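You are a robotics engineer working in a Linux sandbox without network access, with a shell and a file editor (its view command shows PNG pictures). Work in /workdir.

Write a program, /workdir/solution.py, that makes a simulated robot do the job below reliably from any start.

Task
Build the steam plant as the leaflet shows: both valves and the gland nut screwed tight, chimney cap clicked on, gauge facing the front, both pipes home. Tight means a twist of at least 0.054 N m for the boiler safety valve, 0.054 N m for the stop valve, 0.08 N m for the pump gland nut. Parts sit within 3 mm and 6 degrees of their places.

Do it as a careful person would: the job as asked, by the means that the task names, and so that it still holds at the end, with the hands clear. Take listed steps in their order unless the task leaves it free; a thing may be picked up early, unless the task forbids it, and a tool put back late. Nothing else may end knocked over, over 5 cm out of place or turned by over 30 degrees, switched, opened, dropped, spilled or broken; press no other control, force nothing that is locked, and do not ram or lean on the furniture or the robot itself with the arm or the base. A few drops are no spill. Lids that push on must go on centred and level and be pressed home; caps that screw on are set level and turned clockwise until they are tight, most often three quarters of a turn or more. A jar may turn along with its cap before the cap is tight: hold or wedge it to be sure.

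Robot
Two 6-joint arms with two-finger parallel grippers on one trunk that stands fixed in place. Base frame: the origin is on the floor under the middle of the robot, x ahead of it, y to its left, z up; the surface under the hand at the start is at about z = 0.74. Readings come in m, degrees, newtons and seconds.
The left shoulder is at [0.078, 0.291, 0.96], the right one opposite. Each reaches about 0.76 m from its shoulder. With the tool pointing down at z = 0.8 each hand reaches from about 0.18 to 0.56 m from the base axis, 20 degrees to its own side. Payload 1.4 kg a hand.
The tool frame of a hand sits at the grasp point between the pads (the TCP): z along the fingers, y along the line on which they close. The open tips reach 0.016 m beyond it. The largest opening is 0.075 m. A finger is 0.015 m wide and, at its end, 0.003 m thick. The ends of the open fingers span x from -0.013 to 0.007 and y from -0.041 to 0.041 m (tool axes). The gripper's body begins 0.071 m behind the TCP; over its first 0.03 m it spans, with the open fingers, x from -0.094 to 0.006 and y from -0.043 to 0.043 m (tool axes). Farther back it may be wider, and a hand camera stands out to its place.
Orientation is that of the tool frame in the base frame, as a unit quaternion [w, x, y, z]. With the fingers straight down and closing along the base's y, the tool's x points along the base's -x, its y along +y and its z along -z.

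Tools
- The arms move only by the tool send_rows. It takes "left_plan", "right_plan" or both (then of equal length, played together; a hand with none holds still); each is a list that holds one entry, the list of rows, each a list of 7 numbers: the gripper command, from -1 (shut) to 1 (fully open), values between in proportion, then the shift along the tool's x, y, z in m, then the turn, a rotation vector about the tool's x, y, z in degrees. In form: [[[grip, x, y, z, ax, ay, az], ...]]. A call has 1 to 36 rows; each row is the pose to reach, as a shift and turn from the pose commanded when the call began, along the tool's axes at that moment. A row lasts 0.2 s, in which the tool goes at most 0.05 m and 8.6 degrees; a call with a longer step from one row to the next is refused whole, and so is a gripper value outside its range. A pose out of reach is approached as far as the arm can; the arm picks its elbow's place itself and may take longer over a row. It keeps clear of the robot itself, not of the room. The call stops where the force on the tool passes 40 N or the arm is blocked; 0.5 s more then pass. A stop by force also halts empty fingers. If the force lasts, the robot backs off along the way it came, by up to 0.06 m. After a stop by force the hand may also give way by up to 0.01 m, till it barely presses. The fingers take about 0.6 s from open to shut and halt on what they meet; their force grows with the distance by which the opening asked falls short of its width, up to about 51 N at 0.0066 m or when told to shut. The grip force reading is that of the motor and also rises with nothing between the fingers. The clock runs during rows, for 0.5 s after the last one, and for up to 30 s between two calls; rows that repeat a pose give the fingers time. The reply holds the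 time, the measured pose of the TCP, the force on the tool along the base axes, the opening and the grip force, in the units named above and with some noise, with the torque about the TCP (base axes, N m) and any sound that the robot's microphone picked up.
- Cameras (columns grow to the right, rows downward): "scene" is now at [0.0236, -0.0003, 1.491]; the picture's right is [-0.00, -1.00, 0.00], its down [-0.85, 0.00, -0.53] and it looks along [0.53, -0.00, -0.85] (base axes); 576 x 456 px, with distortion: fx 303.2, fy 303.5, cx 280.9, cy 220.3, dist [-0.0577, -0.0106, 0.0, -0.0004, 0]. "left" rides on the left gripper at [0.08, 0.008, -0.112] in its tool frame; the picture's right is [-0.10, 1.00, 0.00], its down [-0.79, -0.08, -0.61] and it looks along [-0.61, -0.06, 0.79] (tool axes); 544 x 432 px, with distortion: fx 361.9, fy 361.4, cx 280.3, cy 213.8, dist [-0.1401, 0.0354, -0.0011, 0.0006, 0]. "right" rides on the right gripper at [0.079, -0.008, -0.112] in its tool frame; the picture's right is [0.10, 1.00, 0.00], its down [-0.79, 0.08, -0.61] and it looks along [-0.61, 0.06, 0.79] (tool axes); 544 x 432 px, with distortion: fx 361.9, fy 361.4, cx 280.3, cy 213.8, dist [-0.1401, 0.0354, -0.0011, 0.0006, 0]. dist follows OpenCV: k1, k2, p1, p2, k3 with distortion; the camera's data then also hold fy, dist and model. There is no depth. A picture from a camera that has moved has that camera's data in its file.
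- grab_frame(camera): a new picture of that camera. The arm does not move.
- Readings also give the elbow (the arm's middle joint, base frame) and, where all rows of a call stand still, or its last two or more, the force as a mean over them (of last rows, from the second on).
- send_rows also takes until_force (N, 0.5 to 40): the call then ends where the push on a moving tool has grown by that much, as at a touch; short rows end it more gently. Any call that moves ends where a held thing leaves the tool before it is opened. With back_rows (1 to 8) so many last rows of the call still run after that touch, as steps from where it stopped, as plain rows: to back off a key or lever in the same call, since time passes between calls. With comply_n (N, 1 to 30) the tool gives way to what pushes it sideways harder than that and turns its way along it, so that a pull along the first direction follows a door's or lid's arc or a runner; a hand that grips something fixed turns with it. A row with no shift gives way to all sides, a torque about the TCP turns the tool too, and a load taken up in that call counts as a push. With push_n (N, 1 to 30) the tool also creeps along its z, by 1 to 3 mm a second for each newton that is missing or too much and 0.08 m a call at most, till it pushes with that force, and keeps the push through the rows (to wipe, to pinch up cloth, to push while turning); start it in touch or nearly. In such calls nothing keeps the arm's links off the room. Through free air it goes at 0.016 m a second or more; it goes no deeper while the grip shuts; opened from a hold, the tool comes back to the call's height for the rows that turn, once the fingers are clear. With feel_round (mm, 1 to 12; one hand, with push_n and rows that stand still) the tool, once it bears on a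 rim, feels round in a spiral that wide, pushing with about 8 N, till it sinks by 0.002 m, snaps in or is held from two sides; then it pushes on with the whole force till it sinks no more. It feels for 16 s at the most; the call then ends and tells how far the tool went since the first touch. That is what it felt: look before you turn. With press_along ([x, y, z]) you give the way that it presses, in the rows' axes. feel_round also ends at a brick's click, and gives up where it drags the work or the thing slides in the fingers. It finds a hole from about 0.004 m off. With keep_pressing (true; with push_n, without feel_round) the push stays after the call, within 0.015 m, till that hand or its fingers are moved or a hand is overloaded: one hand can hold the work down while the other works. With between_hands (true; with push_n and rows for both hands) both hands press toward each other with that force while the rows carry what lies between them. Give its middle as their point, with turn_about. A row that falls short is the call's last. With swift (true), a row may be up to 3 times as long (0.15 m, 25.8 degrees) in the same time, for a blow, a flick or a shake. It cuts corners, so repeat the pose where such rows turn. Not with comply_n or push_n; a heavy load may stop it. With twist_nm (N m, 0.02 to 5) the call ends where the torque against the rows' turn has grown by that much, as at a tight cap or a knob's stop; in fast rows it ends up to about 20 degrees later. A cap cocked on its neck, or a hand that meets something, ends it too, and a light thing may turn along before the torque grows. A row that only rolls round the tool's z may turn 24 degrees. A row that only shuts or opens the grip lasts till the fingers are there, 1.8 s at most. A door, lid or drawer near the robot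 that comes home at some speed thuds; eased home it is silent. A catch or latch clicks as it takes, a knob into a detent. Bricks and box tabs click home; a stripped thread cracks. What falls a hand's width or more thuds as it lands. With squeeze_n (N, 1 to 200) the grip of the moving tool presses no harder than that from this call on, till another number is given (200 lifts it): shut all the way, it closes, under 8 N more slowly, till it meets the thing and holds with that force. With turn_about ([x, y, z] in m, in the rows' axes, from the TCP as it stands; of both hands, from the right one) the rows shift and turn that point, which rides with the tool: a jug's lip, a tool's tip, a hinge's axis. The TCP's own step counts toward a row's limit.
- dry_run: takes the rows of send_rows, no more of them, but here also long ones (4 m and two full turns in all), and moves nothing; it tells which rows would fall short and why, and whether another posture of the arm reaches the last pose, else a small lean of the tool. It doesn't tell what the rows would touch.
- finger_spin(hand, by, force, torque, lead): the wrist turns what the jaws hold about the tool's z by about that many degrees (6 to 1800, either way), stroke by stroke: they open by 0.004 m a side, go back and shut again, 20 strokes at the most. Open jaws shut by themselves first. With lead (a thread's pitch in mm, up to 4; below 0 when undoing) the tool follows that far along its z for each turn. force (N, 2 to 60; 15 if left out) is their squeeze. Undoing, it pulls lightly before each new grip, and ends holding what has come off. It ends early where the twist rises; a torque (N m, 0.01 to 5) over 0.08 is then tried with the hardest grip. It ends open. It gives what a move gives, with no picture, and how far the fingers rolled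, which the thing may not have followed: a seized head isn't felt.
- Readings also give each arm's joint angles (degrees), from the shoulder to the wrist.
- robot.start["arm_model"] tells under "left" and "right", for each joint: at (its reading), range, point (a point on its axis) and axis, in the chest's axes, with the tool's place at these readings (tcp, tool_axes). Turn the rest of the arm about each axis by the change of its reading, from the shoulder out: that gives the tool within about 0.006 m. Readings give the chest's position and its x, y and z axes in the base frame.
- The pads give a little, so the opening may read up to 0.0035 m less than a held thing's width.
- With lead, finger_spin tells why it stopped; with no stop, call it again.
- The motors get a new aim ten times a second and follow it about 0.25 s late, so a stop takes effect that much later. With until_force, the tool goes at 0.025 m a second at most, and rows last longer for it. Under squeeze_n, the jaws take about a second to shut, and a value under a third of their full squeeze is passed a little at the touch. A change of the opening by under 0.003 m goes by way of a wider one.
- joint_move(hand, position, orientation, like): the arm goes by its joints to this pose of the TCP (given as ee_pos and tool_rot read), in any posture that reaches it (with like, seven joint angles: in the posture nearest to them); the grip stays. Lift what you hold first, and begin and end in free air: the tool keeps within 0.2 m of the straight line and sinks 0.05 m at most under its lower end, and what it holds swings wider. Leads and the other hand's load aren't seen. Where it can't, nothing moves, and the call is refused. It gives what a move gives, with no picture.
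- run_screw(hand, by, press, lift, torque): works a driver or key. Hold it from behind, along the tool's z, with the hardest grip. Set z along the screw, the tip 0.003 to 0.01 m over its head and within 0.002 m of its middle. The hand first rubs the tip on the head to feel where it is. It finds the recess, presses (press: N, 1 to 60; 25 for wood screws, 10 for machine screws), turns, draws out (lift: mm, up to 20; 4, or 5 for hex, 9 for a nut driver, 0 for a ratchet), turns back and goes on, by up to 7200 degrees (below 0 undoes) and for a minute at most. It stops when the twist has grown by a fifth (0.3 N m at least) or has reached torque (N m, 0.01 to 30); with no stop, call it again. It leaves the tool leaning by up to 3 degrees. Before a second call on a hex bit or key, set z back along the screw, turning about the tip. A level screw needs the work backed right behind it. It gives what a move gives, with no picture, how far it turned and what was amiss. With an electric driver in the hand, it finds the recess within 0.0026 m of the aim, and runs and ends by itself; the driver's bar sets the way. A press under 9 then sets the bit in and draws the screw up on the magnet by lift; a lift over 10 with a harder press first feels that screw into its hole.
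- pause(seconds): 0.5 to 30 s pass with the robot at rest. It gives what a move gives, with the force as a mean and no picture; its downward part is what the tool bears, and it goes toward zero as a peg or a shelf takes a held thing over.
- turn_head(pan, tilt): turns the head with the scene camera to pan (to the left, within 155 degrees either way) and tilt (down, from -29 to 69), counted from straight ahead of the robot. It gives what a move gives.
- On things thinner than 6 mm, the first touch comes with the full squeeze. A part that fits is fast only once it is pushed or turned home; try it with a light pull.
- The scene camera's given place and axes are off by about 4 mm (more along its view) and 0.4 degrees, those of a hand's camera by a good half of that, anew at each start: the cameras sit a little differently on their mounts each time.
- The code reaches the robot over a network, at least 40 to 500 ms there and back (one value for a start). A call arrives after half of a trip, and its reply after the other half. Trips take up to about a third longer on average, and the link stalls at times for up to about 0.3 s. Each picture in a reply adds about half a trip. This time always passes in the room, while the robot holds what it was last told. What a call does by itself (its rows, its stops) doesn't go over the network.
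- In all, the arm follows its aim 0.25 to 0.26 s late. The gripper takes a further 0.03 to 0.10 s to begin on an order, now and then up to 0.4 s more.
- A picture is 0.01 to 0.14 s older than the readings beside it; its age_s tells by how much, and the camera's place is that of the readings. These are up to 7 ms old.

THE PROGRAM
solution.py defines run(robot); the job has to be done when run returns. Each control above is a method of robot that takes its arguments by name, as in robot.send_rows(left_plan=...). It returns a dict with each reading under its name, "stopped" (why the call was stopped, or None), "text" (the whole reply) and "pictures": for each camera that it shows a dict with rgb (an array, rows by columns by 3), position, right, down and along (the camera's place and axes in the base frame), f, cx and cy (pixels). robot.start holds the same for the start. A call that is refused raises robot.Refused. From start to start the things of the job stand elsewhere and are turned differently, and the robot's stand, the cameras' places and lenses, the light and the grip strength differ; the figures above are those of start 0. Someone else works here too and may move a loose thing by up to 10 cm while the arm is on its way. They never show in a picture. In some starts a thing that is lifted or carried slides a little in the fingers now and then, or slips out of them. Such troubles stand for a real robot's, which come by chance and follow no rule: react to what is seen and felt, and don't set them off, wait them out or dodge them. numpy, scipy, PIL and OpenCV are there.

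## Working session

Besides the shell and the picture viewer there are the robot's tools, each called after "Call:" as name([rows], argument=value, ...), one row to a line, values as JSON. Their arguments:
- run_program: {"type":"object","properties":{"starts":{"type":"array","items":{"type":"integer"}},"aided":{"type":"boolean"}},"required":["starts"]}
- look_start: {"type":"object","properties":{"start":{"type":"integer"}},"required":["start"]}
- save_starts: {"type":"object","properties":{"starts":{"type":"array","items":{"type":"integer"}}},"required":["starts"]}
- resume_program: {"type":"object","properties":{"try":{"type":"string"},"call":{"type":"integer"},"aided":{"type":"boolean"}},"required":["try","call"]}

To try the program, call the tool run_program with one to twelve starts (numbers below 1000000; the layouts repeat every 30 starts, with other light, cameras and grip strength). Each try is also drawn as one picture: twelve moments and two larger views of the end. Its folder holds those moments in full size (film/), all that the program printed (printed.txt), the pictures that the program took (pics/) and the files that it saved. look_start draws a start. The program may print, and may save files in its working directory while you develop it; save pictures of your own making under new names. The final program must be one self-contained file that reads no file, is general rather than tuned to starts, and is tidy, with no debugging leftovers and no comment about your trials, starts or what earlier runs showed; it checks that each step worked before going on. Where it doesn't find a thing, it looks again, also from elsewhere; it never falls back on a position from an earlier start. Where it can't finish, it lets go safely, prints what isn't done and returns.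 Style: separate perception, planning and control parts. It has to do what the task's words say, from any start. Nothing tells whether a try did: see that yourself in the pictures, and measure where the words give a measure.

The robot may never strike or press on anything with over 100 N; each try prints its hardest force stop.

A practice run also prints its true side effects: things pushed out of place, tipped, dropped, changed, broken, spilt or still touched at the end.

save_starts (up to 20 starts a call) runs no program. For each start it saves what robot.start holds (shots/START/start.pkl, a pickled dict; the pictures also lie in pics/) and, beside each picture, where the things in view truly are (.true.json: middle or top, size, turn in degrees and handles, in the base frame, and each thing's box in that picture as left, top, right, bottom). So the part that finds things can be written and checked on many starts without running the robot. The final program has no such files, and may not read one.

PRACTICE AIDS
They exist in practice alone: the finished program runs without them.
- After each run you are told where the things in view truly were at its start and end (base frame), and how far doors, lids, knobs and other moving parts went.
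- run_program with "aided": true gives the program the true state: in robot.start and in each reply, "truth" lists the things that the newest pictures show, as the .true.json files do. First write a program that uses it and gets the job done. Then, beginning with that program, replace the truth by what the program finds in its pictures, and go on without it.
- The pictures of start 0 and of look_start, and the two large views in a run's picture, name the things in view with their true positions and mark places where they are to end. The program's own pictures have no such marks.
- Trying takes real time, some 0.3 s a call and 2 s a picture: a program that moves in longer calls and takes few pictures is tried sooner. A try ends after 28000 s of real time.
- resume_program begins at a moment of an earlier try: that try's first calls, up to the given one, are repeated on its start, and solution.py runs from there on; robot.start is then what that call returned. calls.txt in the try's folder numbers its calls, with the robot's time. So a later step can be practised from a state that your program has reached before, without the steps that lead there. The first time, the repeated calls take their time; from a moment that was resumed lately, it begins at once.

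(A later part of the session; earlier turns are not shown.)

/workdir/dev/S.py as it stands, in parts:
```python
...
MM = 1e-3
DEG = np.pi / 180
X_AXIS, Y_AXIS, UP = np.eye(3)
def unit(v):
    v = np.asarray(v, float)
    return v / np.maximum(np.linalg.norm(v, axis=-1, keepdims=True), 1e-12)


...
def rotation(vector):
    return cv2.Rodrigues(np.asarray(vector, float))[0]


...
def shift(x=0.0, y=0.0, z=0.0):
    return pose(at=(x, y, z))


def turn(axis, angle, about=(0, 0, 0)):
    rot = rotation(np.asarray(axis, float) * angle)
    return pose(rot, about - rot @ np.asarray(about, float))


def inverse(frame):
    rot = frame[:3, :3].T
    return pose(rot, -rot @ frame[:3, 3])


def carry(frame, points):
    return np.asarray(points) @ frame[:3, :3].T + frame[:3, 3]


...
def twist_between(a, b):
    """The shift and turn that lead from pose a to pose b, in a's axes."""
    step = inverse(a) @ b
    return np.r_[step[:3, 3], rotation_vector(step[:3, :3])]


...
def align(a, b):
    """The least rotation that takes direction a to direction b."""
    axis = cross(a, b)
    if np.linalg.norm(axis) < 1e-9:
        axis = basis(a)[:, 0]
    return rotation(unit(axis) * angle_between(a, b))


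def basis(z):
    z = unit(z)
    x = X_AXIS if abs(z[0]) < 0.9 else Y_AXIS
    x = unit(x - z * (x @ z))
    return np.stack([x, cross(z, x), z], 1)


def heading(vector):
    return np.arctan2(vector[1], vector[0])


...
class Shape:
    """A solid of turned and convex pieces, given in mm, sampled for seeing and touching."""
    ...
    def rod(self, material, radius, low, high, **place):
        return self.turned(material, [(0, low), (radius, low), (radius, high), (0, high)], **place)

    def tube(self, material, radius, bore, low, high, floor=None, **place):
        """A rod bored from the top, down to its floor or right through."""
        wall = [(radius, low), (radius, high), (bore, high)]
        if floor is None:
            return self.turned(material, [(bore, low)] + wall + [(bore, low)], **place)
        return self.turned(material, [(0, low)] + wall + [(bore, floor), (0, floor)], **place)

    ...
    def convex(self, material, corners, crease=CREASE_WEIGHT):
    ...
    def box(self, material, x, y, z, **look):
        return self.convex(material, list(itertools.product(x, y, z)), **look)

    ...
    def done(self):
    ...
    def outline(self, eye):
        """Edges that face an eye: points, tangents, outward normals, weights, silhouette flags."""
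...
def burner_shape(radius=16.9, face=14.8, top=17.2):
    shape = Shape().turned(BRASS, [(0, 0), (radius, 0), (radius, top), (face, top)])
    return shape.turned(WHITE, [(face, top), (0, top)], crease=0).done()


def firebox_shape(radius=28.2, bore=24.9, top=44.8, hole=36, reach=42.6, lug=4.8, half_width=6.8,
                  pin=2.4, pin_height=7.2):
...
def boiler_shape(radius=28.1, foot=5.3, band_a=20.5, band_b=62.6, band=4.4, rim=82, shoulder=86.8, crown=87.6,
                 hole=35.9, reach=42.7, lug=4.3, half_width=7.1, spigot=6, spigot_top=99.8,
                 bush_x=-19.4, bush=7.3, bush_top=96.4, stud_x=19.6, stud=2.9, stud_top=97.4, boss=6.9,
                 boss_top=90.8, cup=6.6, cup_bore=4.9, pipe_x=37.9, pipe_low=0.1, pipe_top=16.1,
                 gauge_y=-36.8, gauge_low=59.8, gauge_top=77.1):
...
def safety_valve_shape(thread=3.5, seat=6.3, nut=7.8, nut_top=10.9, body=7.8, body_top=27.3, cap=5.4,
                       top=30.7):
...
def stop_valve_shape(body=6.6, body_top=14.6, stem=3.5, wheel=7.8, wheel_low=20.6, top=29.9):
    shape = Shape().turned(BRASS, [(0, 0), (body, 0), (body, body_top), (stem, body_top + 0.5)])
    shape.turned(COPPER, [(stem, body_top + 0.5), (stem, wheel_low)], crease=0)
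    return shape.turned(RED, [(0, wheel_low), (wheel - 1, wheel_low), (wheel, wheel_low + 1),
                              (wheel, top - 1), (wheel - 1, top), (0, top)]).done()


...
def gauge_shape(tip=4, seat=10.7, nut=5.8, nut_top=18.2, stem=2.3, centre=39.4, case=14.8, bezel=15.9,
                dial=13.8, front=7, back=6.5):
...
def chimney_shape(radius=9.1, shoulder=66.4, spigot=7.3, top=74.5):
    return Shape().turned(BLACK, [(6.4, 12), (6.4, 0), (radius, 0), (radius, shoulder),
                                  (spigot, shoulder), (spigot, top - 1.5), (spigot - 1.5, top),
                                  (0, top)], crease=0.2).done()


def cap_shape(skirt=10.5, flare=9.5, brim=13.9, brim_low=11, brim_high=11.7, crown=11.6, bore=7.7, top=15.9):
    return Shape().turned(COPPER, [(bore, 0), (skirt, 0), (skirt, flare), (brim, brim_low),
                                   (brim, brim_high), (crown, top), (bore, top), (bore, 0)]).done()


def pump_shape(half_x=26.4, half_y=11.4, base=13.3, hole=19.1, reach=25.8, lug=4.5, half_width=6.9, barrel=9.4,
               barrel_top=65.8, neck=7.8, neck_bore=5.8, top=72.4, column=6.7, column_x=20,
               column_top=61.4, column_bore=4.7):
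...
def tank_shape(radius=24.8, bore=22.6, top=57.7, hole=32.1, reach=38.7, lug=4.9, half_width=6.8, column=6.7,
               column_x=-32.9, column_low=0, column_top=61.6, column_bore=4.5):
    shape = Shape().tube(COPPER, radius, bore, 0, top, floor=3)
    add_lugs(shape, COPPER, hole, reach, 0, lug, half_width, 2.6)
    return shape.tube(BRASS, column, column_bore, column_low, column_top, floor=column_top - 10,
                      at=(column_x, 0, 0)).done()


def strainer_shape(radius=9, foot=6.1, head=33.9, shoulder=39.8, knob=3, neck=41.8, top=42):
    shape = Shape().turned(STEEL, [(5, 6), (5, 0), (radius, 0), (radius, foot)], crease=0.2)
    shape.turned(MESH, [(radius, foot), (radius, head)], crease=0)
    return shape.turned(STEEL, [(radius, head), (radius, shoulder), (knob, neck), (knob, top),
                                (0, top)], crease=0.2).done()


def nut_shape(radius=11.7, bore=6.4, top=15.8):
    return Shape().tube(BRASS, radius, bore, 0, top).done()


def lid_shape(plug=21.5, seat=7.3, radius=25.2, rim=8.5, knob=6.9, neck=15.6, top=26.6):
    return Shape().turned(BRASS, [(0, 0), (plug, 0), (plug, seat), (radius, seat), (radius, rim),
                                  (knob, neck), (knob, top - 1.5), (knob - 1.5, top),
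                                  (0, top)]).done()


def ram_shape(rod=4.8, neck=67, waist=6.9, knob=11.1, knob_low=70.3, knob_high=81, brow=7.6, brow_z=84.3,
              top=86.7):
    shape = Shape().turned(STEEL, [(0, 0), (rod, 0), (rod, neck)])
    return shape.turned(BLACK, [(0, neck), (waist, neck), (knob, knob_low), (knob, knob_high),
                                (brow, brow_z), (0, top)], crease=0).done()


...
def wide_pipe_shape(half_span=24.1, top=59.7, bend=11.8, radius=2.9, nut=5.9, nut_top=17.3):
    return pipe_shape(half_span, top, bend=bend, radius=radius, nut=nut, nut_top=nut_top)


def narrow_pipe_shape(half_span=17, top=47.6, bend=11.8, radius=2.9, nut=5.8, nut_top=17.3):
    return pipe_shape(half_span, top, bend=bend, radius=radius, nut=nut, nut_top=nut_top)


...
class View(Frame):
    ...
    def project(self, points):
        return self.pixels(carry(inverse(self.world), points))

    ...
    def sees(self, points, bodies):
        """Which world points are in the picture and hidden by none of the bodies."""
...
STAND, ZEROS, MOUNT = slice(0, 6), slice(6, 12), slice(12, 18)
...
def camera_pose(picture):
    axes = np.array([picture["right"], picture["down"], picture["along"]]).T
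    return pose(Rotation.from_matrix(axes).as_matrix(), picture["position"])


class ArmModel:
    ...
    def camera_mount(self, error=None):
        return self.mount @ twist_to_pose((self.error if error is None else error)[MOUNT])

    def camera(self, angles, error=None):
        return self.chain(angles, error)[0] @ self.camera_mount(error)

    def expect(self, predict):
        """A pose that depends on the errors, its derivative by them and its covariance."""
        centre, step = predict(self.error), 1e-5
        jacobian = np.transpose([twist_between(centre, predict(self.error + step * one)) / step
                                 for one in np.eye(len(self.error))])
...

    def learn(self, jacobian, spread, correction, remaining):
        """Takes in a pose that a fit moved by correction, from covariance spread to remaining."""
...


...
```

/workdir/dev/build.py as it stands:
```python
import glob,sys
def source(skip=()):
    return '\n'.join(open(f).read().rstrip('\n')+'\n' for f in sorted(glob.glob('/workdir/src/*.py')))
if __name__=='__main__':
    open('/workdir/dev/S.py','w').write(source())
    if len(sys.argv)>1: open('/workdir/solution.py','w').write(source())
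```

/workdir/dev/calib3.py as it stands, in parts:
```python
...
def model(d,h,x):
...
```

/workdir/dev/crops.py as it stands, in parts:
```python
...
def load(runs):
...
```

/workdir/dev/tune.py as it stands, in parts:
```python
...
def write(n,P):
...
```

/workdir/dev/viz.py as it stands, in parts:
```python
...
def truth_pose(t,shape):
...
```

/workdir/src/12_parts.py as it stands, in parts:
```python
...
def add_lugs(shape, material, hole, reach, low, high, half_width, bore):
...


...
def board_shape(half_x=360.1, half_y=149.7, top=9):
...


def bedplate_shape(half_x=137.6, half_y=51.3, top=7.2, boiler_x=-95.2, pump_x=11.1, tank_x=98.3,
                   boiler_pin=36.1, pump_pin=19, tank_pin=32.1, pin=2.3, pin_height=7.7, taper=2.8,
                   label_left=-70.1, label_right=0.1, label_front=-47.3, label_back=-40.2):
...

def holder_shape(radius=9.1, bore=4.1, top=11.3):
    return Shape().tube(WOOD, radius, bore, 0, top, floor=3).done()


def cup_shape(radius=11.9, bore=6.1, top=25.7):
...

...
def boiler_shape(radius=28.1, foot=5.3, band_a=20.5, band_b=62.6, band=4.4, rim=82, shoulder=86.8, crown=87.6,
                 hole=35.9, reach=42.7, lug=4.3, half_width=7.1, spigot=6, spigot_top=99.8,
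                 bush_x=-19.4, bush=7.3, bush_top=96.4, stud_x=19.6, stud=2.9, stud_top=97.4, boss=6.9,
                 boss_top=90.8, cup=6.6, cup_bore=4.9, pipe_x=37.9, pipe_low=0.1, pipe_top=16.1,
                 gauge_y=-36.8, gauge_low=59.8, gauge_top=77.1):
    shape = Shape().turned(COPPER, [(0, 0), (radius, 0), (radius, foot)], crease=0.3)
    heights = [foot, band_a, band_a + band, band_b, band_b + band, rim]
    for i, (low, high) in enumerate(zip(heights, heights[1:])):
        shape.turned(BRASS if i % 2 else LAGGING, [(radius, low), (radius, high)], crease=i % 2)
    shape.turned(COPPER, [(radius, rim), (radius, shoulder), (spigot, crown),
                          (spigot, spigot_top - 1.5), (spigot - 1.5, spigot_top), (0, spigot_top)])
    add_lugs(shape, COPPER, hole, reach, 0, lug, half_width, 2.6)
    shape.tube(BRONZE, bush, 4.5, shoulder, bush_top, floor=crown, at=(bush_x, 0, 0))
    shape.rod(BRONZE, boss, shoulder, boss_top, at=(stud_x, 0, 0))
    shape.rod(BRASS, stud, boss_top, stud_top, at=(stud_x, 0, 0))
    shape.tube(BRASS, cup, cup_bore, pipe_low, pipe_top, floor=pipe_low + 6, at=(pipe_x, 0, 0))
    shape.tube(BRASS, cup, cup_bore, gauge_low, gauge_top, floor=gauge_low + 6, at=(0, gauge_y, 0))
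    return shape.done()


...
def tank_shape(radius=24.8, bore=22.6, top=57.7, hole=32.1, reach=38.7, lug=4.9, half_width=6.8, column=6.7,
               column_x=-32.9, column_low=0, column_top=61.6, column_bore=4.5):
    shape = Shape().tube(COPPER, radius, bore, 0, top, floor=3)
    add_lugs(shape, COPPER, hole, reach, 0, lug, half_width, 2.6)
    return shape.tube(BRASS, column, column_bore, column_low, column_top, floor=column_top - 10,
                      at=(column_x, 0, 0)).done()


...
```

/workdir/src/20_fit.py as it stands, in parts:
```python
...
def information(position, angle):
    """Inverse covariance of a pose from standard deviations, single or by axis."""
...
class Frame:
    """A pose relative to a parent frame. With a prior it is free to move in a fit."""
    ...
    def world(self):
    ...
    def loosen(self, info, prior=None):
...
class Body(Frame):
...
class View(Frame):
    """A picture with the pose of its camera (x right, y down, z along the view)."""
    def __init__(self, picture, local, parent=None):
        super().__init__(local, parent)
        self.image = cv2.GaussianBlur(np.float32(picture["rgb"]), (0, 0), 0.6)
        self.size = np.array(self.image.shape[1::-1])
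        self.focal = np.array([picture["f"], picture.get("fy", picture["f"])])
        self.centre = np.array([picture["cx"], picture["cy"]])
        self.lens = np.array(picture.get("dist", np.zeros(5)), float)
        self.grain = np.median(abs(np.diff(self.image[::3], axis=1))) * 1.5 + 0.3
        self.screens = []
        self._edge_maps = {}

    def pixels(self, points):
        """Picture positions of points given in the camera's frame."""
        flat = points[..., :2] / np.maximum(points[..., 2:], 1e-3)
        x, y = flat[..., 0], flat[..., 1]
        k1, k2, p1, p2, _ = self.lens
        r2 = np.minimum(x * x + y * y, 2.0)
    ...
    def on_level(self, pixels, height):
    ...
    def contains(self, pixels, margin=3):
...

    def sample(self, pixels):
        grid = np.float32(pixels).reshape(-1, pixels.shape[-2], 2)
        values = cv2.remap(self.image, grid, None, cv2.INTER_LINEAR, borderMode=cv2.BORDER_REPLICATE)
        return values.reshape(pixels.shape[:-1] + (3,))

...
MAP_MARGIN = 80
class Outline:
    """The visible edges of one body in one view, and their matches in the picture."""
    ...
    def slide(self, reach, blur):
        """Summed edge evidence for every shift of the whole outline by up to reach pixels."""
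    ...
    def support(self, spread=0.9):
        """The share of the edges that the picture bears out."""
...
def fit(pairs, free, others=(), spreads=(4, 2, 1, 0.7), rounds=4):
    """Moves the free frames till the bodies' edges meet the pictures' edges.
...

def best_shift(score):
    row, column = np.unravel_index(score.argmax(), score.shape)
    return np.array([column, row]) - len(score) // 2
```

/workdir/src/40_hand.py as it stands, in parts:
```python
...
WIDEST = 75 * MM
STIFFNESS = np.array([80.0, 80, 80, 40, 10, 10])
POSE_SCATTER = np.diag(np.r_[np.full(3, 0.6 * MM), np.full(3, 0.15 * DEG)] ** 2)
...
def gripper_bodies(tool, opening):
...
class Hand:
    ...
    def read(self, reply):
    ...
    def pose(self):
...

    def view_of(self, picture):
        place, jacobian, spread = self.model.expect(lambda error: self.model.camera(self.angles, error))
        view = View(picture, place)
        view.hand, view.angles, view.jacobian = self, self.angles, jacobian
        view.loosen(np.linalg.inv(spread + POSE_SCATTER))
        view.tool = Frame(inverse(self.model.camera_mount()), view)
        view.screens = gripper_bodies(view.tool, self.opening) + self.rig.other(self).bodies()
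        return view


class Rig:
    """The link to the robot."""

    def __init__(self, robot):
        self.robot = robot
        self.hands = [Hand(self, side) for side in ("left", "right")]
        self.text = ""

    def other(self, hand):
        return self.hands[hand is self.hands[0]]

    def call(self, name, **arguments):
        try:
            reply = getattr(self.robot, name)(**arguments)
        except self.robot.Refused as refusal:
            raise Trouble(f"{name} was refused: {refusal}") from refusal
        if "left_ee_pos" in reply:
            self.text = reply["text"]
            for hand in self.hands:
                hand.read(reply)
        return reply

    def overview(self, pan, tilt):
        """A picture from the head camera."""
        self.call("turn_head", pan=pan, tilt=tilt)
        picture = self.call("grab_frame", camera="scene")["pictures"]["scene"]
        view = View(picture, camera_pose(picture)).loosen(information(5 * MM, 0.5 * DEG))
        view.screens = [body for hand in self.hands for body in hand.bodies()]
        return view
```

```bash
cd /workdir
python3 - <<'E'
import re
p='src/12_parts.py'; s=open(p).read()
s=s.replace('''def holder_shape(''','''def leaflet_shape(half_width=200, back=110, top=262):
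    side = [(0, 0), (back, top), (back + 10, 0)]
    corners = [(x, y, z) for x in (-half_width, half_width) for y, z in side]
    return Shape(6 * MM, 3.5 * MM).convex(WHITE, corners).done()


def holder_shape(''',1)
s=s.replace('''    add_lugs(shape, COPPER, hole, reach, 0, lug, half_width, 2.6)
    return shape.tube(BRASS, column,''','''    add_lugs(shape, COPPER, hole, reach, 0, lug, half_width, 2.6)
    shape.rod(BRASS, pin, 3, pin_top)
    return shape.tube(BRASS, column,''').replace("column_top=61.6, column_bore=4.5):","column_top=61.6, column_bore=4.5, pin=3, pin_top=10):")
open(p,'w').write(s)
p='src/14_hand_shape.py'; s=open(p).read()
s+='''

def camera_shape():
    return Shape(5 * MM, 6 * MM).box(BLACK, (-15, 15), (-15, 15), (-28, 2)).done()
'''
open(p,'w').write(s)
E
cat > src/26_scene.py <<'E'

# =============================================================================
# Perception: the scene
# =============================================================================

TABLE_HEIGHT = 0.74
BOARD_TOP = TABLE_HEIGHT + 9 * MM
BOARD, BEDPLATE, LEAFLET = board_shape(), bedplate_shape(), leaflet_shape()
HOLDER, CUP = holder_shape(), cup_shape()
BEDPLATE_ON_BOARD = shift(0.3 * MM, 35.5 * MM, 9 * MM)
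LEAFLET_BY_BOARD = shift(-7 * MM, 270 * MM, 0)
HOLDERS_ON_BOARD = {"gauge": [(-64.6, -99.6)], "wide pipe": [(-8.7, -99.8), (39.4, -99.8)],
                    "narrow pipe": [(93.4, -99.8), (127.5, -99.8)], "safety valve": [(-200, -30.5)],
                    "ram": [(190.5, 115.3)]}


def find_bedplate(view):
    """The pose of the red patch that is most like the bedplate in size."""
    red, green, blue = np.moveaxis(view.image, 2, 0)
    mask = np.uint8((red > 1.9 * green) & (red > 1.6 * blue) & (red > 30))
    mask = cv2.morphologyEx(mask, cv2.MORPH_OPEN, np.ones((3, 3)))
    size, level = (BEDPLATE.high - BEDPLATE.low)[:2], BOARD_TOP + 7 * MM
    best, least = None, 0.08
    for contour in cv2.findContours(mask, cv2.RETR_EXTERNAL, cv2.CHAIN_APPROX_NONE)[0]:
        corners = np.float32(view.on_level(contour[:, 0], level)[:, :2])
        centre, sides, angle = cv2.minAreaRect(corners)
        miss = abs(np.sort(sides)[::-1] - size).sum()
        if miss < least:
            yaw = (angle * DEG + (np.pi / 2 if sides[0] < sides[1] else 0)) % np.pi - np.pi
            best, least = pose(rotation(UP * yaw), (*centre, BOARD_TOP)), miss
    return best


class Scene:
    """The board with what is fixed to it, the leaflet, and the parts as last seen."""

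    def __init__(self, bedplate_pose):
        self.board = Body("board", BOARD, bedplate_pose @ inverse(BEDPLATE_ON_BOARD))
        self.bedplate = Body("bedplate", BEDPLATE, BEDPLATE_ON_BOARD, self.board)
        self.leaflet = Body("leaflet", LEAFLET, LEAFLET_BY_BOARD, self.board)
        self.holders = [Body("holder", CUP if name == "ram" else HOLDER,
                             shift(x * MM, y * MM, 9 * MM), self.board)
                        for name, places in HOLDERS_ON_BOARD.items() for x, y in places]
        self.parts = {}

    @classmethod
    def from_overview(cls, view):
        place = find_bedplate(view)
        if place is None:
            return None
        scene = cls(place)
        scene.board.loosen(information([0.02, 0.02, 1e-5], [1e-5, 1e-5, 5 * DEG]))
        pairs = [(view, scene.board), (view, scene.bedplate)]
        outlines, _ = fit(pairs, [view, scene.board])
        return scene if outlines[pairs[1]].support() > 0.4 else None

    @property
    def fixtures(self):
        return [self.board, self.bedplate] + self.holders

    def bodies(self, without=()):
        return [body for body in self.fixtures + list(self.parts.values()) if body not in without]

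    def register(self, view, landmarks=None):
        """Finds the camera's true pose from the landmarks. Returns whether they bear it out."""
        landmarks = [body for body in landmarks or self.fixtures if view.may_show(body)]
        pairs, others = [(view, body) for body in landmarks], self.bodies()
        before = np.linalg.inv(view.info)
        doubt = view.focal[0] * np.sqrt(np.diag(before)[[3, 4]].max() + np.diag(before)[:2].max() / 0.1)
        if doubt > 3:
            self.aim_roughly(view, pairs, int(min(4 * doubt, MAP_MARGIN)))
        spreads = (6, 4, 2, 1, 0.7) if doubt > 3 else (2.5, 1, 0.7)
        outlines, (after,) = fit(pairs, [view], others, spreads)
        counts = np.array([len(outline) for outline in outlines.values()])
        correction = twist_between(view.prior, view.local)
        good = (counts.sum() > 60 and correction @ view.info @ correction < 45
                and np.average([o.support() for o in outlines.values()], weights=counts) > 0.4)
        if good:
            view.learn(before, correction, after)
            view.loosen(np.linalg.inv(after))
        else:
            view.local = view.prior.copy()
        return good

    def aim_roughly(self, view, pairs, reach):
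        """Turns the camera by the shift of the picture that best lays the edges onto it."""
        outlines = [Outline(*pair, self.bodies(), spacing=3) for pair in pairs]
        scores = [outline.slide(reach, 3) for outline in outlines if len(outline)]
        if scores:
            right, down = best_shift(sum(scores)) / view.focal
            view.local = view.local @ pose(rotation([down, -right, 0]))
        view.forget()
E
python3 - <<'E'
p='/workdir/src/20_fit.py'; s=open(p).read()
s=s.replace('''        self.screens = []
        self._edge_maps = {}
''','''        self.screens = []
        self.learn = lambda before, correction, after: None
        self.forget()

    def forget(self):
        """Drops the maps derived from the picture, which take much memory."""
        self._edge_maps = {}
''')
s=s.replace('''    def sample(self, pixels):''','''    def may_show(self, body):
        middle = carry(inverse(self.world), body.middle)
        near = body.shape.radius / np.linalg.norm(middle)
        return near > 0.5 or middle[2] > 0 and self.contains(self.pixels(middle), -near * self.focal[0])

    def sample(self, pixels):''')
s=s.replace("\n\n\n\ndef best_shift","\n\n\ndef best_shift")
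open(p,'w').write(s)
p='/workdir/src/40_hand.py'; s=open(p).read()
a=s.index("    def view_of(self, picture):"); b=s.index("class Rig:")
s=s[:a]+'''    def view_of(self, picture):
        place, jacobian, spread = self.model.expect(lambda error: self.model.camera(self.angles, error))
        view = View(picture, place).loosen(np.linalg.inv(spread + POSE_SCATTER))
        view.learn = lambda *outcome: self.model.learn(jacobian, *outcome)
        view.tool = Frame(inverse(self.model.camera_mount()), view)
        view.screens = gripper_bodies(view.tool, self.opening) + self.rig.other(self).bodies()
        return view

    def find_mount(self, picture):
        """Measures how the camera sits on the gripper, from the outline of the open fingers."""
        tool = Frame(np.eye(4))
        mount, jacobian, before = self.model.expect(self.model.camera_mount)
        view = View(picture, mount, tool).loosen(np.linalg.inv(before))
        bodies = gripper_bodies(tool, self.opening)
        pairs = [(view, body) for body in bodies if body.name == "finger"]
        _, (after,) = fit(pairs, [view], bodies, (8, 5, 3, 2, 1, 0.7))
        self.model.learn(jacobian, before, twist_between(mount, view.local), after)


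'''+s[b:]
s=s.replace("STIFFNESS = np.array([80.0, 80, 80, 40, 10, 10])","STIFFNESS = np.array([80.0, 80, 80, 10, 10, 10])")
open(p,'w').write(s)
E
python3 dev/build.py
cat > dev/replay.py <<'E'
"""offline replay of survey logs"""
import sys; sys.path.insert(0,'/workdir/dev')
from viz import *
import pickle,glob,time
class Fake:
    Refused=KeyError
    def __init__(s,start): s.start=start
def survey(f,verbose=False):
    r=pickle.load(open(f,'rb')); rig=Rig(Fake(r['start'])); views=[]; scene=None
    for h in rig.hands: h.find_mount(r['start']['pictures'][h.side])
    for name,k,rep in r['log'][:r['n']]:
        if name!='grab_frame':
            for h in rig.hands: h.read(rep)
            continue
        pic=rep['pictures'][k['camera']]; t=time.time()
        if k['camera']=='scene':
            v=View(pic,camera_pose(pic)).loosen(information(5*MM,.5*DEG)); v.screens=[b for h in rig.hands for b in h.bodies()]
            if scene is None: scene=Scene.from_overview(v); v.local=v.prior.copy()
        else: v=rig.hands[k['camera']=='right'].view_of(pic)
        p=v.local.copy(); v.good=scene.register(v); v.name=k['camera']; c=twist_between(p,v.local); views.append(v)
        if verbose: print(k['camera'],v.good,c[:3]*1e3,c[3:]/DEG,round(time.time()-t,2))
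    return r,rig,scene,views
if __name__=='__main__':
    for f in sorted(glob.glob('/workdir/runs/010_start*/rec.pkl')):
        r,rig,sc,vs=survey(f,f.endswith('start9/rec.pkl')); c=np.array(r['truth']['wide copper pipe']['centre'])+[.1,.015,0]
        print(f.split('/')[-2],''.join('.x'[not v.good] for v in vs),(sc.board.world[:2,3]-c[:2])*1e3,round(heading(sc.board.world[:3,0])/DEG,2),[h.model.error[MOUNT][:3]*1e3 for h in rig.hands])
E
time python3 dev/replay.py
```

```text
010_start1 ................. [6.57 7.04] -89.91 [array([ 1.44, -1.57,  1.49]), array([ 1.37,  0.31, -4.8 ])]
010_start10 ................. [-3.08  1.45] -90.38 [array([-0.49,  2.2 , -0.57]), array([-2.05,  1.43, -1.22])]
010_start12 ............x.... [ 4.14 -4.44] -90.68 [array([ 1.05,  1.  , -1.94]), array([ 0.19, -0.02,  0.18])]
010_start15 ................. [7.64 1.94] -90.07 [array([-0.45, -1.18, -2.48]), array([ 0.51, -0.37,  1.01])]
010_start2 ................. [2.86 4.19] -89.65 [array([1.61, 0.81, 0.05]), array([ 0.26,  1.32, -0.57])]
010_start20 ................. [-0.65 -0.61] -90.29 [array([ 1.49, -1.6 , -3.53]), array([ 0.35, -1.08,  1.95])]
010_start21 ............x.... [-6.68  1.36] -89.9 [array([-0.02, -0.7 ,  3.78]), array([-0.85, -1.36,  3.07])]
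010_start24 ............x.... [-4.64  2.73] -90.21 [array([-0.75,  2.65,  1.42]), array([-0.18, -0.48,  0.73])]
010_start29 ................. [0.4  3.87] -89.37 [array([-2.02, -1.77, -0.2 ]), array([ 0.18, -1.8 ,  2.9 ])]
010_start3 ................. [-5.57  1.5 ] -90.15 [array([-1.05,  0.77, -0.29]), array([-1.01, -1.05,  2.92])]
010_start8 ............x.... [-4.56 -1.42] -90.19 [array([ 3.09,  1.02, -1.41]), array([-1.78, -2.59,  0.52])]
scene True [ 0.85 -1.15 -0.88] [-0.41 -0.08  0.05] 0.31
left True [-4.24 -5.96 -1.89] [-0.85  1.51  0.42] 0.27
left True [-1.61 -0.47  0.53] [-0.15  0.08  0.1 ] 0.07
left True [-0.72  1.01  0.8 ] [-0.11 -0.19  0.13] 0.04
left True [ 0.18 -0.57 -0.19] [ 0.21 -0.08  0.12] 0.03
left True [ 0.69 -0.48 -0.3 ] [0.08 0.17 0.25] 0.02
left True [0.11 0.05 0.6 ] [ 0.32 -0.19  0.05] 0.06
left True [ 0.66  0.25 -0.65] [-0.07  0.16 -0.14] 0.05
right True [ 7.18 -5.18 -1.18] [-0.12 -0.73  1.72] 0.29
right True [ 0.73 -0.03  1.24] [-0.16 -0.01  0.25] 0.06
right True [0.7  0.2  0.51] [ 0.08  0.04 -0.11] 0.04
right True [-0.05  0.22 -0.51] [ 0.18  0.03 -0.09] 0.02
right False [0. 0. 0.] [0. 0. 0.] 0.01
right True [0.86 0.87 0.44] [ 0.13  0.16 -0.14] 0.24
right True [-0.75  0.61 -0.42] [-0.22 -0.18  0.16] 0.02
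scene True [-0.61 -1.85 -0.33] [-0.37 -0.1   0.08] 0.29
scene True [ 0.04 -2.38 -1.39] [-0.49  0.09 -0.04] 0.27
010_start9 ............x.... [-6.28  2.33] -90.04 [array([ 0.78, -0.32, -4.19]), array([-0.49,  0.34, -2.15])]
real	0m26.209s
user	0m25.050s
sys	0m0.860s
```

```bash
cd /workdir; cat > dev/label.py <<'E'
"""fits true-placed upright parts in the survey views; saves views+poses; colour samples"""
from replay import *
SH={n:getattr(S,n+'_shape')() for n in NAMES.values()}
def to_world(r,sc):
    c=np.array(r['truth']['wide copper pipe']['centre'])+[.1,.015,0]; return sc.board.world@inverse(pose(rotation(-UP*np.pi/2),(c[0],c[1],.74)))
if __name__=='__main__':
    samples=[]
    for f in sorted(glob.glob('/workdir/runs/010_start*/rec.pkl')):
        r,rig,sc,vs=survey(f); W=to_world(r,sc); rough=[]
        for nm,t in r['truth'].items():
            if nm in NAMES:
                n=NAMES[nm]
                if t['tilt']<2: sc.parts[n]=Body(n,SH[n],W@truth_pose(t,SH[n])).loosen(information(1.5*MM,2*DEG))
        for b in sc.parts.values(): fit([(v,b) for v in vs if v.may_show(b)],[b],sc.bodies(),(2,1,.7))
        for i,v in enumerate(vs):
            eye=v.world[:3,3]; rows=[]
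            for k,b in enumerate(sc.bodies()+[sc.leaflet]):
                if not v.may_show(b): continue
                p=carry(b.world,b.shape.skin); nr=b.shape.skin_normal@b.world[:3,:3].T; face=dot(nr,unit(eye-p))
                idx=np.flatnonzero(np.random.rand(len(p))<face*(face>.3)*min(1,1500/len(p)))
                idx=idx[v.sees(p[idx]+nr[idx]*.0005,sc.bodies()+[sc.leaflet])]
                if len(idx): rows.append((b.name,b.shape.material[idx],v.sample(v.project(p[idx])[None])[0]))
            p=carry(sc.board.world,np.c_[np.random.choice([-1,1],600)*np.random.uniform(.37,.43,600),np.random.uniform(-.15,.2,600),np.zeros(600)]); p=p[v.sees(p,sc.bodies())]
            if len(p): rows.append(('table',np.full(len(p),TABLE),v.sample(v.project(p)[None])[0]))
            samples.append((f.split('/')[-2],v.name,rows))
    pickle.dump(samples,open('/tmp/colours.pkl','wb'))
E
cd dev; time python3 label.py; cat > /tmp/c.py <<'E'
import pickle,numpy as np,cv2
np.set_printoptions(precision=2,suppress=True,linewidth=200)
S=pickle.load(open('/tmp/colours.pkl','rb'))
N='BRASS COPPER BRONZE LAGGING BLACK STEEL MESH WHITE RED ENAMEL WOOD MAT TABLE'.split()
A=np.array([[1/3,1/3,1/3],[1,-1,0],[0,1,-1]]).T
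D={};mats=[]
for run,cam,rows in S:
    m=[c for n,_,c in rows if n=='board']
    if not m or len(m[0])<60: continue
    ref=np.median(np.log(m[0]+10),0); mats.append((run,cam,np.exp(ref)-10))
    for n,mat,c in rows:
        for k in set(mat): D.setdefault((k,n if k in(0,1,7) and 1 else '',cam=='scene'),[]).append((np.log(c[mat==k]+10)-ref)@A)
last=None
for r,c,m in mats:
    if (r,c)!=last and c!='right': print(r,c,m,end=' | ')
    last=(r,c)
print()
ims=[]
for k in sorted(D):
    if k[2]: continue
    x=np.vstack(D[k]); q=np.percentile(x,[16,50,84],axis=0); print(N[k[0]],k[1],len(x),q[1],(q[2]-q[0])/2)
for m in range(13):
    x=np.vstack([np.vstack(v) for k,v in D.items() if k[0]==m and not k[2]]); t=np.vstack(D[(12,'',False)])
    col=[]
    for (i,j,ri,rj) in((2,1,(-.5,1.3),(-.3,1.5)),(2,0,(-.5,1.3),(-1.8,1))):
        h=lambda x:np.histogram2d(x[:,j],x[:,i],110,[rj,ri])[0][::-1]
        a,b=h(x),h(t); im=np.dstack([np.sqrt(b/b.max()),np.sqrt(a/a.max()),np.sqrt(a/a.max())])*255; col.append(cv2.resize(np.uint8(im),(220,220)))
    im=np.vstack(col); cv2.putText(im,N[m],(3,14),0,.5,(255,255,255)); ims.append(im)
ims.append(ims[0]*0)
cv2.imwrite('/tmp/a.png',np.vstack([np.hstack(ims[:7]),np.hstack(ims[7:])]))
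E
python3 /tmp/c.py
```

```text
010_start1 scene [127.31 129.84 114.05] | 010_start1 left [125.05 131.07 114.75] | 010_start1 scene [126.21 129.24 112.21] | 010_start10 scene [153.4  156.1  138.85] | 010_start10 left [143.28 146.92 129.73] | 010_start10 scene [150.37 151.15 134.55] | 010_start12 scene [153.62 155.74 146.12] | 010_start12 left [129.77 138.02 129.82] | 010_start12 scene [151.36 155.4  144.88] | 010_start15 scene [136.02 137.93 118.23] | 010_start15 left [142.47 144.46 122.8 ] | 010_start15 scene [134.36 138.03 118.31] | 010_start2 scene [151.04 152.26 129.7 ] | 010_start2 left [189.98 196.09 168.12] | 010_start2 scene [150.04 150.55 127.91] | 010_start20 scene [153.51 159.73 146.8 ] | 010_start20 left [174.14 174.3  152.2 ] | 010_start20 scene [157.92 166.03 153.78] | 010_start21 scene [158.44 166.76 150.04] | 010_start21 left [141.62 145.97 132.19] | 010_start21 scene [156.92 165.83 149.3 ] | 010_start24 scene [153.63 160.09 133.74] | 010_start24 left [112.62 117.87 106.56] | 010_start24 scene [151.47 158.61 132.43] | 010_start29 scene [153.45 154.97 131.59] | 010_start29 left [148.61 154.86 137.82] | 010_start29 scene [152.99 153.87 132.01] | 010_start3 scene [148.54 149.75 127.11] | 010_start3 left [156.54 155.07 129.08] | 010_start3 scene [145.09 146.02 125.33] | 010_start8 scene [139.81 136.28 109.63] | 010_start8 left [125.66 123.44 100.39] | 010_start8 scene [136.36 132.76 106.89] | 010_start9 scene [116.69 125.99 111.54] | 010_start9 left [124.95 124.45 104.72] | 010_start9 scene [115.61 124.17 109.43] | 
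BRASS bedplate 1623 [-0.17  0.3   0.31] [0.15 0.1  0.07]
BRASS boiler 1298 [-0.49  0.26  0.5 ] [0.2  0.07 0.11]
BRASS burner 3334 [-0.46  0.19  0.53] [0.33 0.09 0.23]
BRASS gauge 3605 [-0.25  0.19  0.49] [0.28 0.08 0.2 ]
BRASS lid 7387 [-0.18  0.22  0.55] [0.23 0.05 0.13]
BRASS narrow_pipe 1519 [-0.43  0.28  0.52] [0.19 0.04 0.15]
BRASS nut 4768 [-0.39  0.19  0.51] [0.35 0.04 0.15]
BRASS pump 662 [-0.44  0.27  0.55] [0.38 0.08 0.17]
BRASS safety_valve 1720 [-0.41  0.19  0.51] [0.25 0.06 0.17]
BRASS stop_valve 1748 [-0.55  0.18  0.47] [0.19 0.05 0.17]
BRASS tank 1640 [-0.45  0.28  0.65] [0.18 0.1  0.15]
BRASS wide_pipe 1555 [-0.38  0.27  0.51] [0.2  0.05 0.16]
COPPER boiler 2909 [-0.38  0.45  0.29] [0.29 0.1  0.08]
COPPER cap 6039 [-0.38  0.37  0.22] [0.44 0.1  0.1 ]
COPPER gauge 58 [-0.82  0.36  0.62] [0.22 0.08 0.16]
COPPER narrow_pipe 2702 [-0.37  0.37  0.26] [0.26 0.09 0.14]
COPPER stop_valve 111 [-0.59  0.38  0.46] [0.3  0.11 0.08]
COPPER tank 8703 [-0.57  0.53  0.36] [0.32 0.19 0.12]
COPPER wide_pipe 4082 [-0.35  0.35  0.23] [0.27 0.09 0.13]
BRONZE  9997 [-0.62  0.37  0.4 ] [0.23 0.09 0.1 ]
LAGGING  4621 [-0.99  0.51  0.32] [0.18 0.08 0.13]
BLACK  18590 [-1.21  0.07 -0.03] [0.29 0.07 0.08]
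STEEL  5223 [-0.04  0.08 -0.04] [0.31 0.1  0.09]
MESH  2555 [-0.53  0.09  0.  ] [0.15 0.07 0.06]
WHITE burner 2725 [0.27 0.09 0.03] [0.09 0.02 0.04]
WHITE gauge 905 [ 0.07  0.04 -0.08] [0.14 0.05 0.07]
WHITE leaflet 12724 [ 0.26  0.07 -0.05] [0.27 0.08 0.06]
RED  2601 [-0.64  0.97  0.06] [0.22 0.25 0.05]
ENAMEL  27431 [-0.68  0.81 -0.  ] [0.16 0.16 0.03]
WOOD  18663 [-0.44  0.21  0.24] [0.36 0.05 0.07]
MAT  16848 [ 0. -0. -0.] [0.13 0.03 0.02]
TABLE  24470 [0.1  0.18 0.19] [0.1  0.03 0.04]
real	0m45.708s
user	0m44.749s
sys	0m0.712s
```

View /tmp/a.png

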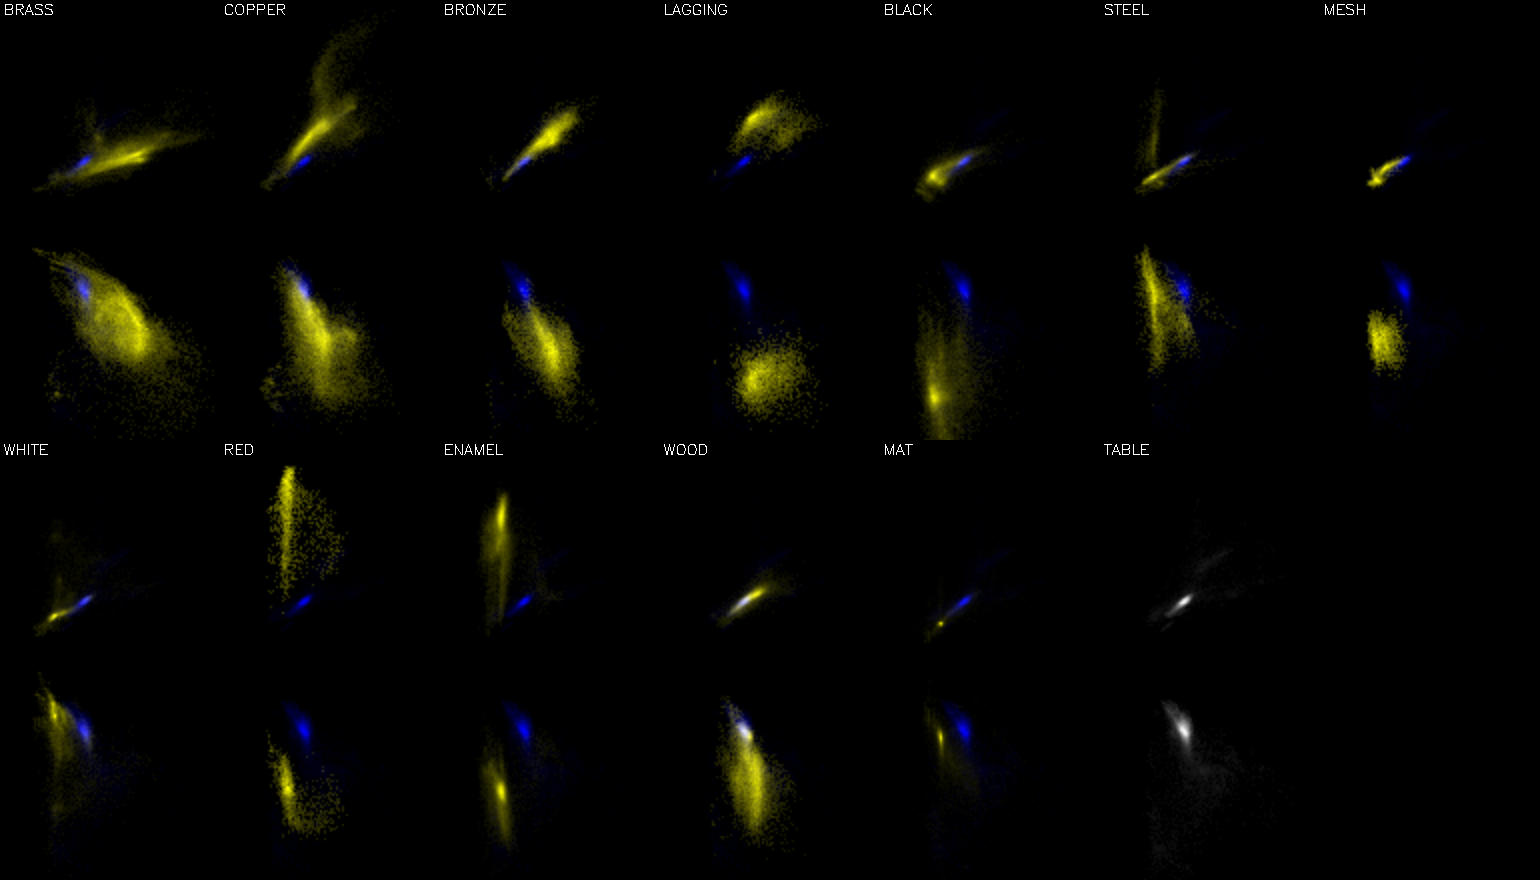

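```bash
cd /workdir; cat >> /tmp/c.py <<'E'
for m in range(13):
    x=np.vstack([np.vstack(v) for k,v in D.items() if k[0]==m and k[1] not in('bedplate','leaflet')]); mu=np.median(x,0); C=np.cov(x.T)
    for _ in range(30):
        d=x-mu; w=7/(4+np.einsum('ij,jk,ik->i',d,np.linalg.inv(C),d)); mu=(w[:,None]*x).sum(0)/w.sum(); C=(w[:,None]*d).T@d/len(x)
    sd=np.sqrt(np.diag(C)); R=C/sd/sd[:,None]; print('TAB',f"    {N[m]}: ({tuple(mu.round(2).tolist())}, {tuple(sd.round(2).tolist())}, {tuple(np.array([R[0,1],R[0,2],R[1,2]]).round(1).tolist())}),")
E
python3 /tmp/c.py | grep TAB | cut -c5-
cat > src/16_kinds.py <<'E'

# =============================================================================
# The plant: its parts, where they sit and where they may be gripped
# =============================================================================

ROUND = 0


@dataclass
class Grip:
    """A section that the jaws may close on, across its axis (mm, degrees).

    depth is how far past the TCP its middle lies between the fingers. A spin of 0 closes
    along the part's y, one of 90 along its x; without spins, any will do."""
    at: tuple
    width: float
    depth: float
    spins: tuple = None
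    axis: tuple = (0, 0, 1)
    cost: float = 0.0


@dataclass
class Kind:
    """A part: it sits on its base at seat, and is engaged over the last entry mm of its way down."""
    name: str
    shape: Shape
    symmetry: int
    base: str
    seat: tuple
    entry: float
    grips: list
    stands: bool = True
    torque: float = 0.0

    @property
    def seat_pose(self):
        return pose(at=np.array(self.seat) * MM)

    @property
    def twins(self):
        """The turns about its own axis that leave the part looking the same."""
        count = self.symmetry or 1
        return [turn(UP, 2 * np.pi * i / count) for i in range(count)]


ACROSS_X, ACROSS_Y = (90, 270), (0, 180)


def pipe_grips(half_span, top):
    return [Grip((0, 0, top - 2.9), 5.8, 6, axis=(1, 0, 0)),
            Grip((0, 0, top - 20), 2 * half_span + 5.8, 6, ACROSS_X, cost=0.5)]


KINDS = {kind.name: kind for kind in [
    Kind("burner", burner_shape(), ROUND, "bedplate", (-95.2, 0, 7.2), 7.7,
         [Grip((0, 0, 12.5), 33.8, 10)]),
    Kind("firebox", firebox_shape(), 2, "bedplate", (-95.2, 0, 7.2), 7.7,
         [Grip((0, 0, 30), 56.4, 3)]),
    Kind("boiler", boiler_shape(), 1, "firebox", (0, 0, 44.8), 7.2,
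         [Grip((0, 0, 68), 56.2, 2), Grip((0, 0, 46), 56.2, 2)]),
    Kind("safety valve", safety_valve_shape(), ROUND, "boiler", (-19.4, 0, 90.1), 6.3,
         [Grip((0, 0, 23), 15.6, 9)], stands=False, torque=0.054),
    Kind("stop valve", stop_valve_shape(), ROUND, "boiler", (19.6, 0, 90.8), 6.6,
         [Grip((0, 0, 25.5), 15.6, 9)], torque=0.054),
    Kind("gauge", gauge_shape(), 1, "boiler", (0, -36.8, 66.4), 10.7,
         [Grip((0, 0, 39.4), 31, 7, ACROSS_X), Grip((0, 0, 42), 13.5, 7, ACROSS_Y)], stands=False),
    Kind("chimney", chimney_shape(), ROUND, "boiler", (0, 0, 87.6), 12.2,
         [Grip((0, 0, 56), 18.2, 6)]),
    Kind("cap", cap_shape(), ROUND, "chimney", (0, 0, 66.4), 8.1,
         [Grip((0, 0, 12), 27.8, 10)]),
    Kind("tank", tank_shape(), 1, "bedplate", (98.3, 0, 7.2), 7.7,
         [Grip((0, 0, 42), 49.6, 3), Grip((-7.4, 0, 42), 64.4, 3, ACROSS_X, cost=0.5)]),
    Kind("pump", pump_shape(), 2, "bedplate", (11.1, 0, 7.2), 7.7,
         [Grip((0, 0, 48), 53.4, 3, ACROSS_X), Grip((0, 0, 54), 18.8, 5, ACROSS_Y)]),
    Kind("strainer", strainer_shape(), ROUND, "tank", (0, 0, 3), 7,
         [Grip((0, 0, 37), 18, 11), Grip((0, 0, 26), 18, 6)]),
    Kind("gland nut", nut_shape(), ROUND, "pump", (0, 0, 65.8), 6.6,
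         [Grip((0, 0, 12), 23.4, 10)], torque=0.08),
    Kind("lid", lid_shape(), ROUND, "tank", (0, 0, 50.4), 7.3,
         [Grip((0, 0, 25), 13.8, 11)]),
    Kind("ram", ram_shape(), ROUND, "pump", (0, 0, 14.6), 67,
         [Grip((0, 0, 76), 22.2, 8), Grip((0, 0, 56), 9.6, 10, cost=1.0)], stands=False),
    Kind("wide pipe", wide_pipe_shape(), 2, "bedplate", (-33.1, 0, 59.4), 9,
         pipe_grips(24.1, 59.7), stands=False),
    Kind("narrow pipe", narrow_pipe_shape(), 2, "bedplate", (48.25, 0, 59.7), 9,
         pipe_grips(17, 47.6), stands=False),
]}


def resting_poses(kind):
    """The ways the part may rest on a level floor at the origin, upright first."""
    shape = kind.shape
    centre = shape.skin.mean(0)
    hull = ConvexHull(shape.hull - centre)
    normals, heights = hull.equations[:, :3], -hull.equations[:, 3]
    downs = [-UP]
    for down, height in sorted(zip(normals, heights), key=lambda face: face[1]):
        if kind.symmetry == ROUND:
            down = np.array([np.hypot(*down[:2]), 0, down[2]])
        nudged = unit(down + 0.05 * np.vstack([basis(down).T[:2], -basis(down).T[:2]]))
        stable = ((shape.hull - centre) @ nudged.T).max(0).min() > height - 0.15 * MM
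        known = max(carry(twin, down) @ other for other in downs for twin in kind.twins) > 0.93
        if stable and not known:
            downs.append(down)
    poses = []
    for down in downs:
        rot = align(down, -UP)
        poses.append(pose(rot, np.r_[-(rot @ shape.middle)[:2], -(shape.hull @ rot[2]).min()]))
    return poses


def turned_poses(kind, rest, step):
    """A resting pose at all headings that differ."""
    order = 1 if abs(rest[2, 2]) < 0.99 else kind.symmetry
    headings = np.arange(0, 2 * np.pi / order - 1e-6, step) if order else [0]
    return [turn(UP, angle) @ rest for angle in headings]
E
python3 dev/build.py; cd dev; python3 - <<'E'
from viz import *
import time
for k in KINDS.values():
    t=time.time(); ps=resting_poses(k); print(k.name,len(k.shape.skin),[tuple(p[2,:3].round(2).tolist()) for p in ps],round(time.time()-t,2))
E
```

```text
E  24470 [0.1  0.18 0.19] [0.1  0.03 0.04]
    BRASS: ((-0.26, 0.2, 0.47), (0.24, 0.06, 0.15), (-0.5, -0.5, 0.7)),
    COPPER: ((-0.37, 0.39, 0.26), (0.26, 0.14, 0.11), (-0.6, -0.6, 0.8)),
    BRONZE: ((-0.58, 0.36, 0.37), (0.19, 0.09, 0.1), (-0.6, -0.6, 0.9)),
    LAGGING: ((-0.96, 0.5, 0.34), (0.16, 0.08, 0.1), (-0.3, 0.2, 0.1)),
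    BLACK: ((-1.16, 0.07, -0.0), (0.28, 0.06, 0.08), (-0.0, 0.1, 0.7)),
    STEEL: ((0.04, 0.09, -0.02), (0.23, 0.09, 0.08), (-0.6, -0.6, 0.4)),
    MESH: ((-0.5, 0.08, 0.01), (0.13, 0.06, 0.06), (-0.2, -0.2, 0.9)),
    WHITE: ((0.24, 0.08, 0.03), (0.12, 0.02, 0.05), (0.0, 0.0, 0.8)),
    RED: ((-0.59, 0.88, 0.07), (0.17, 0.23, 0.06), (-0.6, -0.5, -0.1)),
    ENAMEL: ((-0.67, 0.82, -0.0), (0.11, 0.15, 0.03), (-0.2, -0.3, 0.0)),
    WOOD: ((-0.35, 0.19, 0.23), (0.27, 0.05, 0.07), (-0.4, -0.5, 0.9)),
    MAT: ((-0.0, 0.0, 0.0), (0.1, 0.03, 0.03), (-0.7, -0.8, 0.9)),
    TABLE: ((0.11, 0.17, 0.18), (0.09, 0.03, 0.03), (-0.5, -0.4, 0.8)),
burner 602 [(0.0, 0.0, 1.0), (0.0, 0.0, -1.0), (-1.0, 0.0, 0.0)] 0.05
firebox 3650 [(0.0, 0.0, 1.0), (0.88, -0.47, 0.0), (0.99, 0.14, 0.0), (-0.85, -0.52, 0.0), (0.26, -0.0, -0.97), (0.0, 1.0, 0.0), (0.0, -0.8, -0.61)] 0.04
boiler 4679 [(0.0, 0.0, 1.0), (0.86, 0.52, -0.0), (0.99, 0.14, -0.0), (0.97, -0.25, -0.0), (-0.73, 0.69, -0.04), (-0.72, -0.69, -0.08), (-0.92, -0.34, -0.19), (-0.97, 0.14, -0.22), (0.49, -0.86, -0.15), (-0.17, -0.97, -0.18), (-0.13, 0.99, -0.0), (-0.23, 0.56, -0.79), (0.34, 0.59, -0.73), (-0.33, -0.5, -0.8), (0.05, -0.48, -0.88), (-0.13, 0.0, -0.99)] 0.08
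safety valve 307 [(0.0, 0.0, 1.0), (-1.0, 0.0, 0.0), (-0.71, 0.0, -0.71), (-0.18, 0.0, -0.98)] 0.04
stop valve 321 [(0.0, 0.0, 1.0), (-1.0, 0.0, 0.06), (0.0, 0.0, -1.0)] 0.04
gauge 636 [(0.0, 0.0, 1.0), (0.0, 1.0, 0.0), (0.0, -1.0, 0.0), (0.31, 0.92, 0.23), (-0.35, 0.9, 0.25), (-0.33, -0.92, 0.21), (0.39, -0.89, 0.23), (0.61, 0.72, 0.33), (-0.95, -0.1, 0.31), (0.95, -0.1, 0.31), (0.7, -0.65, 0.31), (-0.74, -0.59, 0.32), (-0.72, 0.59, 0.35), (0.84, 0.4, 0.37), (-0.55, -0.1, -0.83), (0.52, -0.1, -0.85), (-0.21, -0.09, -0.97), (0.17, -0.09, -0.98)] 0.1
chimney 830 [(0.0, 0.0, 1.0), (-1.0, 0.0, 0.0), (0.0, 0.0, -1.0)] 0.04
cap 420 [(0.0, 0.0, 1.0), (0.0, 0.0, -1.0), (-0.96, 0.0, 0.3), (-0.88, 0.0, -0.48)] 0.08
tank 4406 [(0.0, 0.0, 1.0), (0.74, -0.67, 0.0), (0.74, 0.67, 0.0), (-0.87, 0.49, -0.0), (-0.87, -0.49, 0.0), (-0.99, 0.13, 0.0), (0.49, 0.84, -0.22), (0.49, -0.84, -0.22), (0.1, 0.96, -0.26), (0.1, -0.96, -0.26), (-0.61, -0.77, -0.18), (-0.61, 0.77, -0.18), (1.0, 0.09, 0.0), (-0.08, 0.0, -1.0), (0.09, 0.35, -0.93), (0.09, -0.35, -0.93)] 0.05
pump 3650 [(0.0, 0.0, 1.0), (-0.0, -0.97, -0.26), (0.38, -0.9, -0.2), (-0.47, -0.87, -0.17), (-1.0, -0.03, 0.0), (0.9, -0.43, -0.08), (0.9, 0.43, -0.08), (-0.5, 0.08, -0.86), (0.0, 0.0, -1.0)] 0.04
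strainer 467 [(0.0, 0.0, 1.0), (-1.0, 0.0, 0.0), (-0.34, 0.0, -0.94)] 0.03
gland nut 360 [(0.0, 0.0, 1.0), (0.0, 0.0, -1.0), (-1.0, 0.0, 0.0)] 0.04
lid 955 [(0.0, 0.0, 1.0), (-0.67, 0.0, -0.74), (0.0, 0.0, -1.0), (-1.0, 0.0, 0.0)] 0.07
ram 610 [(0.0, 0.0, 1.0), (-1.0, 0.0, 0.09), (0.0, 0.0, -1.0)] 0.05
wide pipe 614 [(0.0, 0.0, 1.0), (0.0, -1.0, -0.08), (0.99, -0.1, -0.11), (0.0, 0.1, -0.99), (-0.56, 0.0, -0.83)] 0.08
narrow pipe 486 [(0.0, 0.0, 1.0), (-0.0, 0.99, -0.11), (0.9, 0.41, -0.18), (0.9, -0.41, -0.18), (-0.98, 0.0, -0.18), (0.0, 0.1, -0.99), (-0.56, 0.0, -0.83)] 0.09
```

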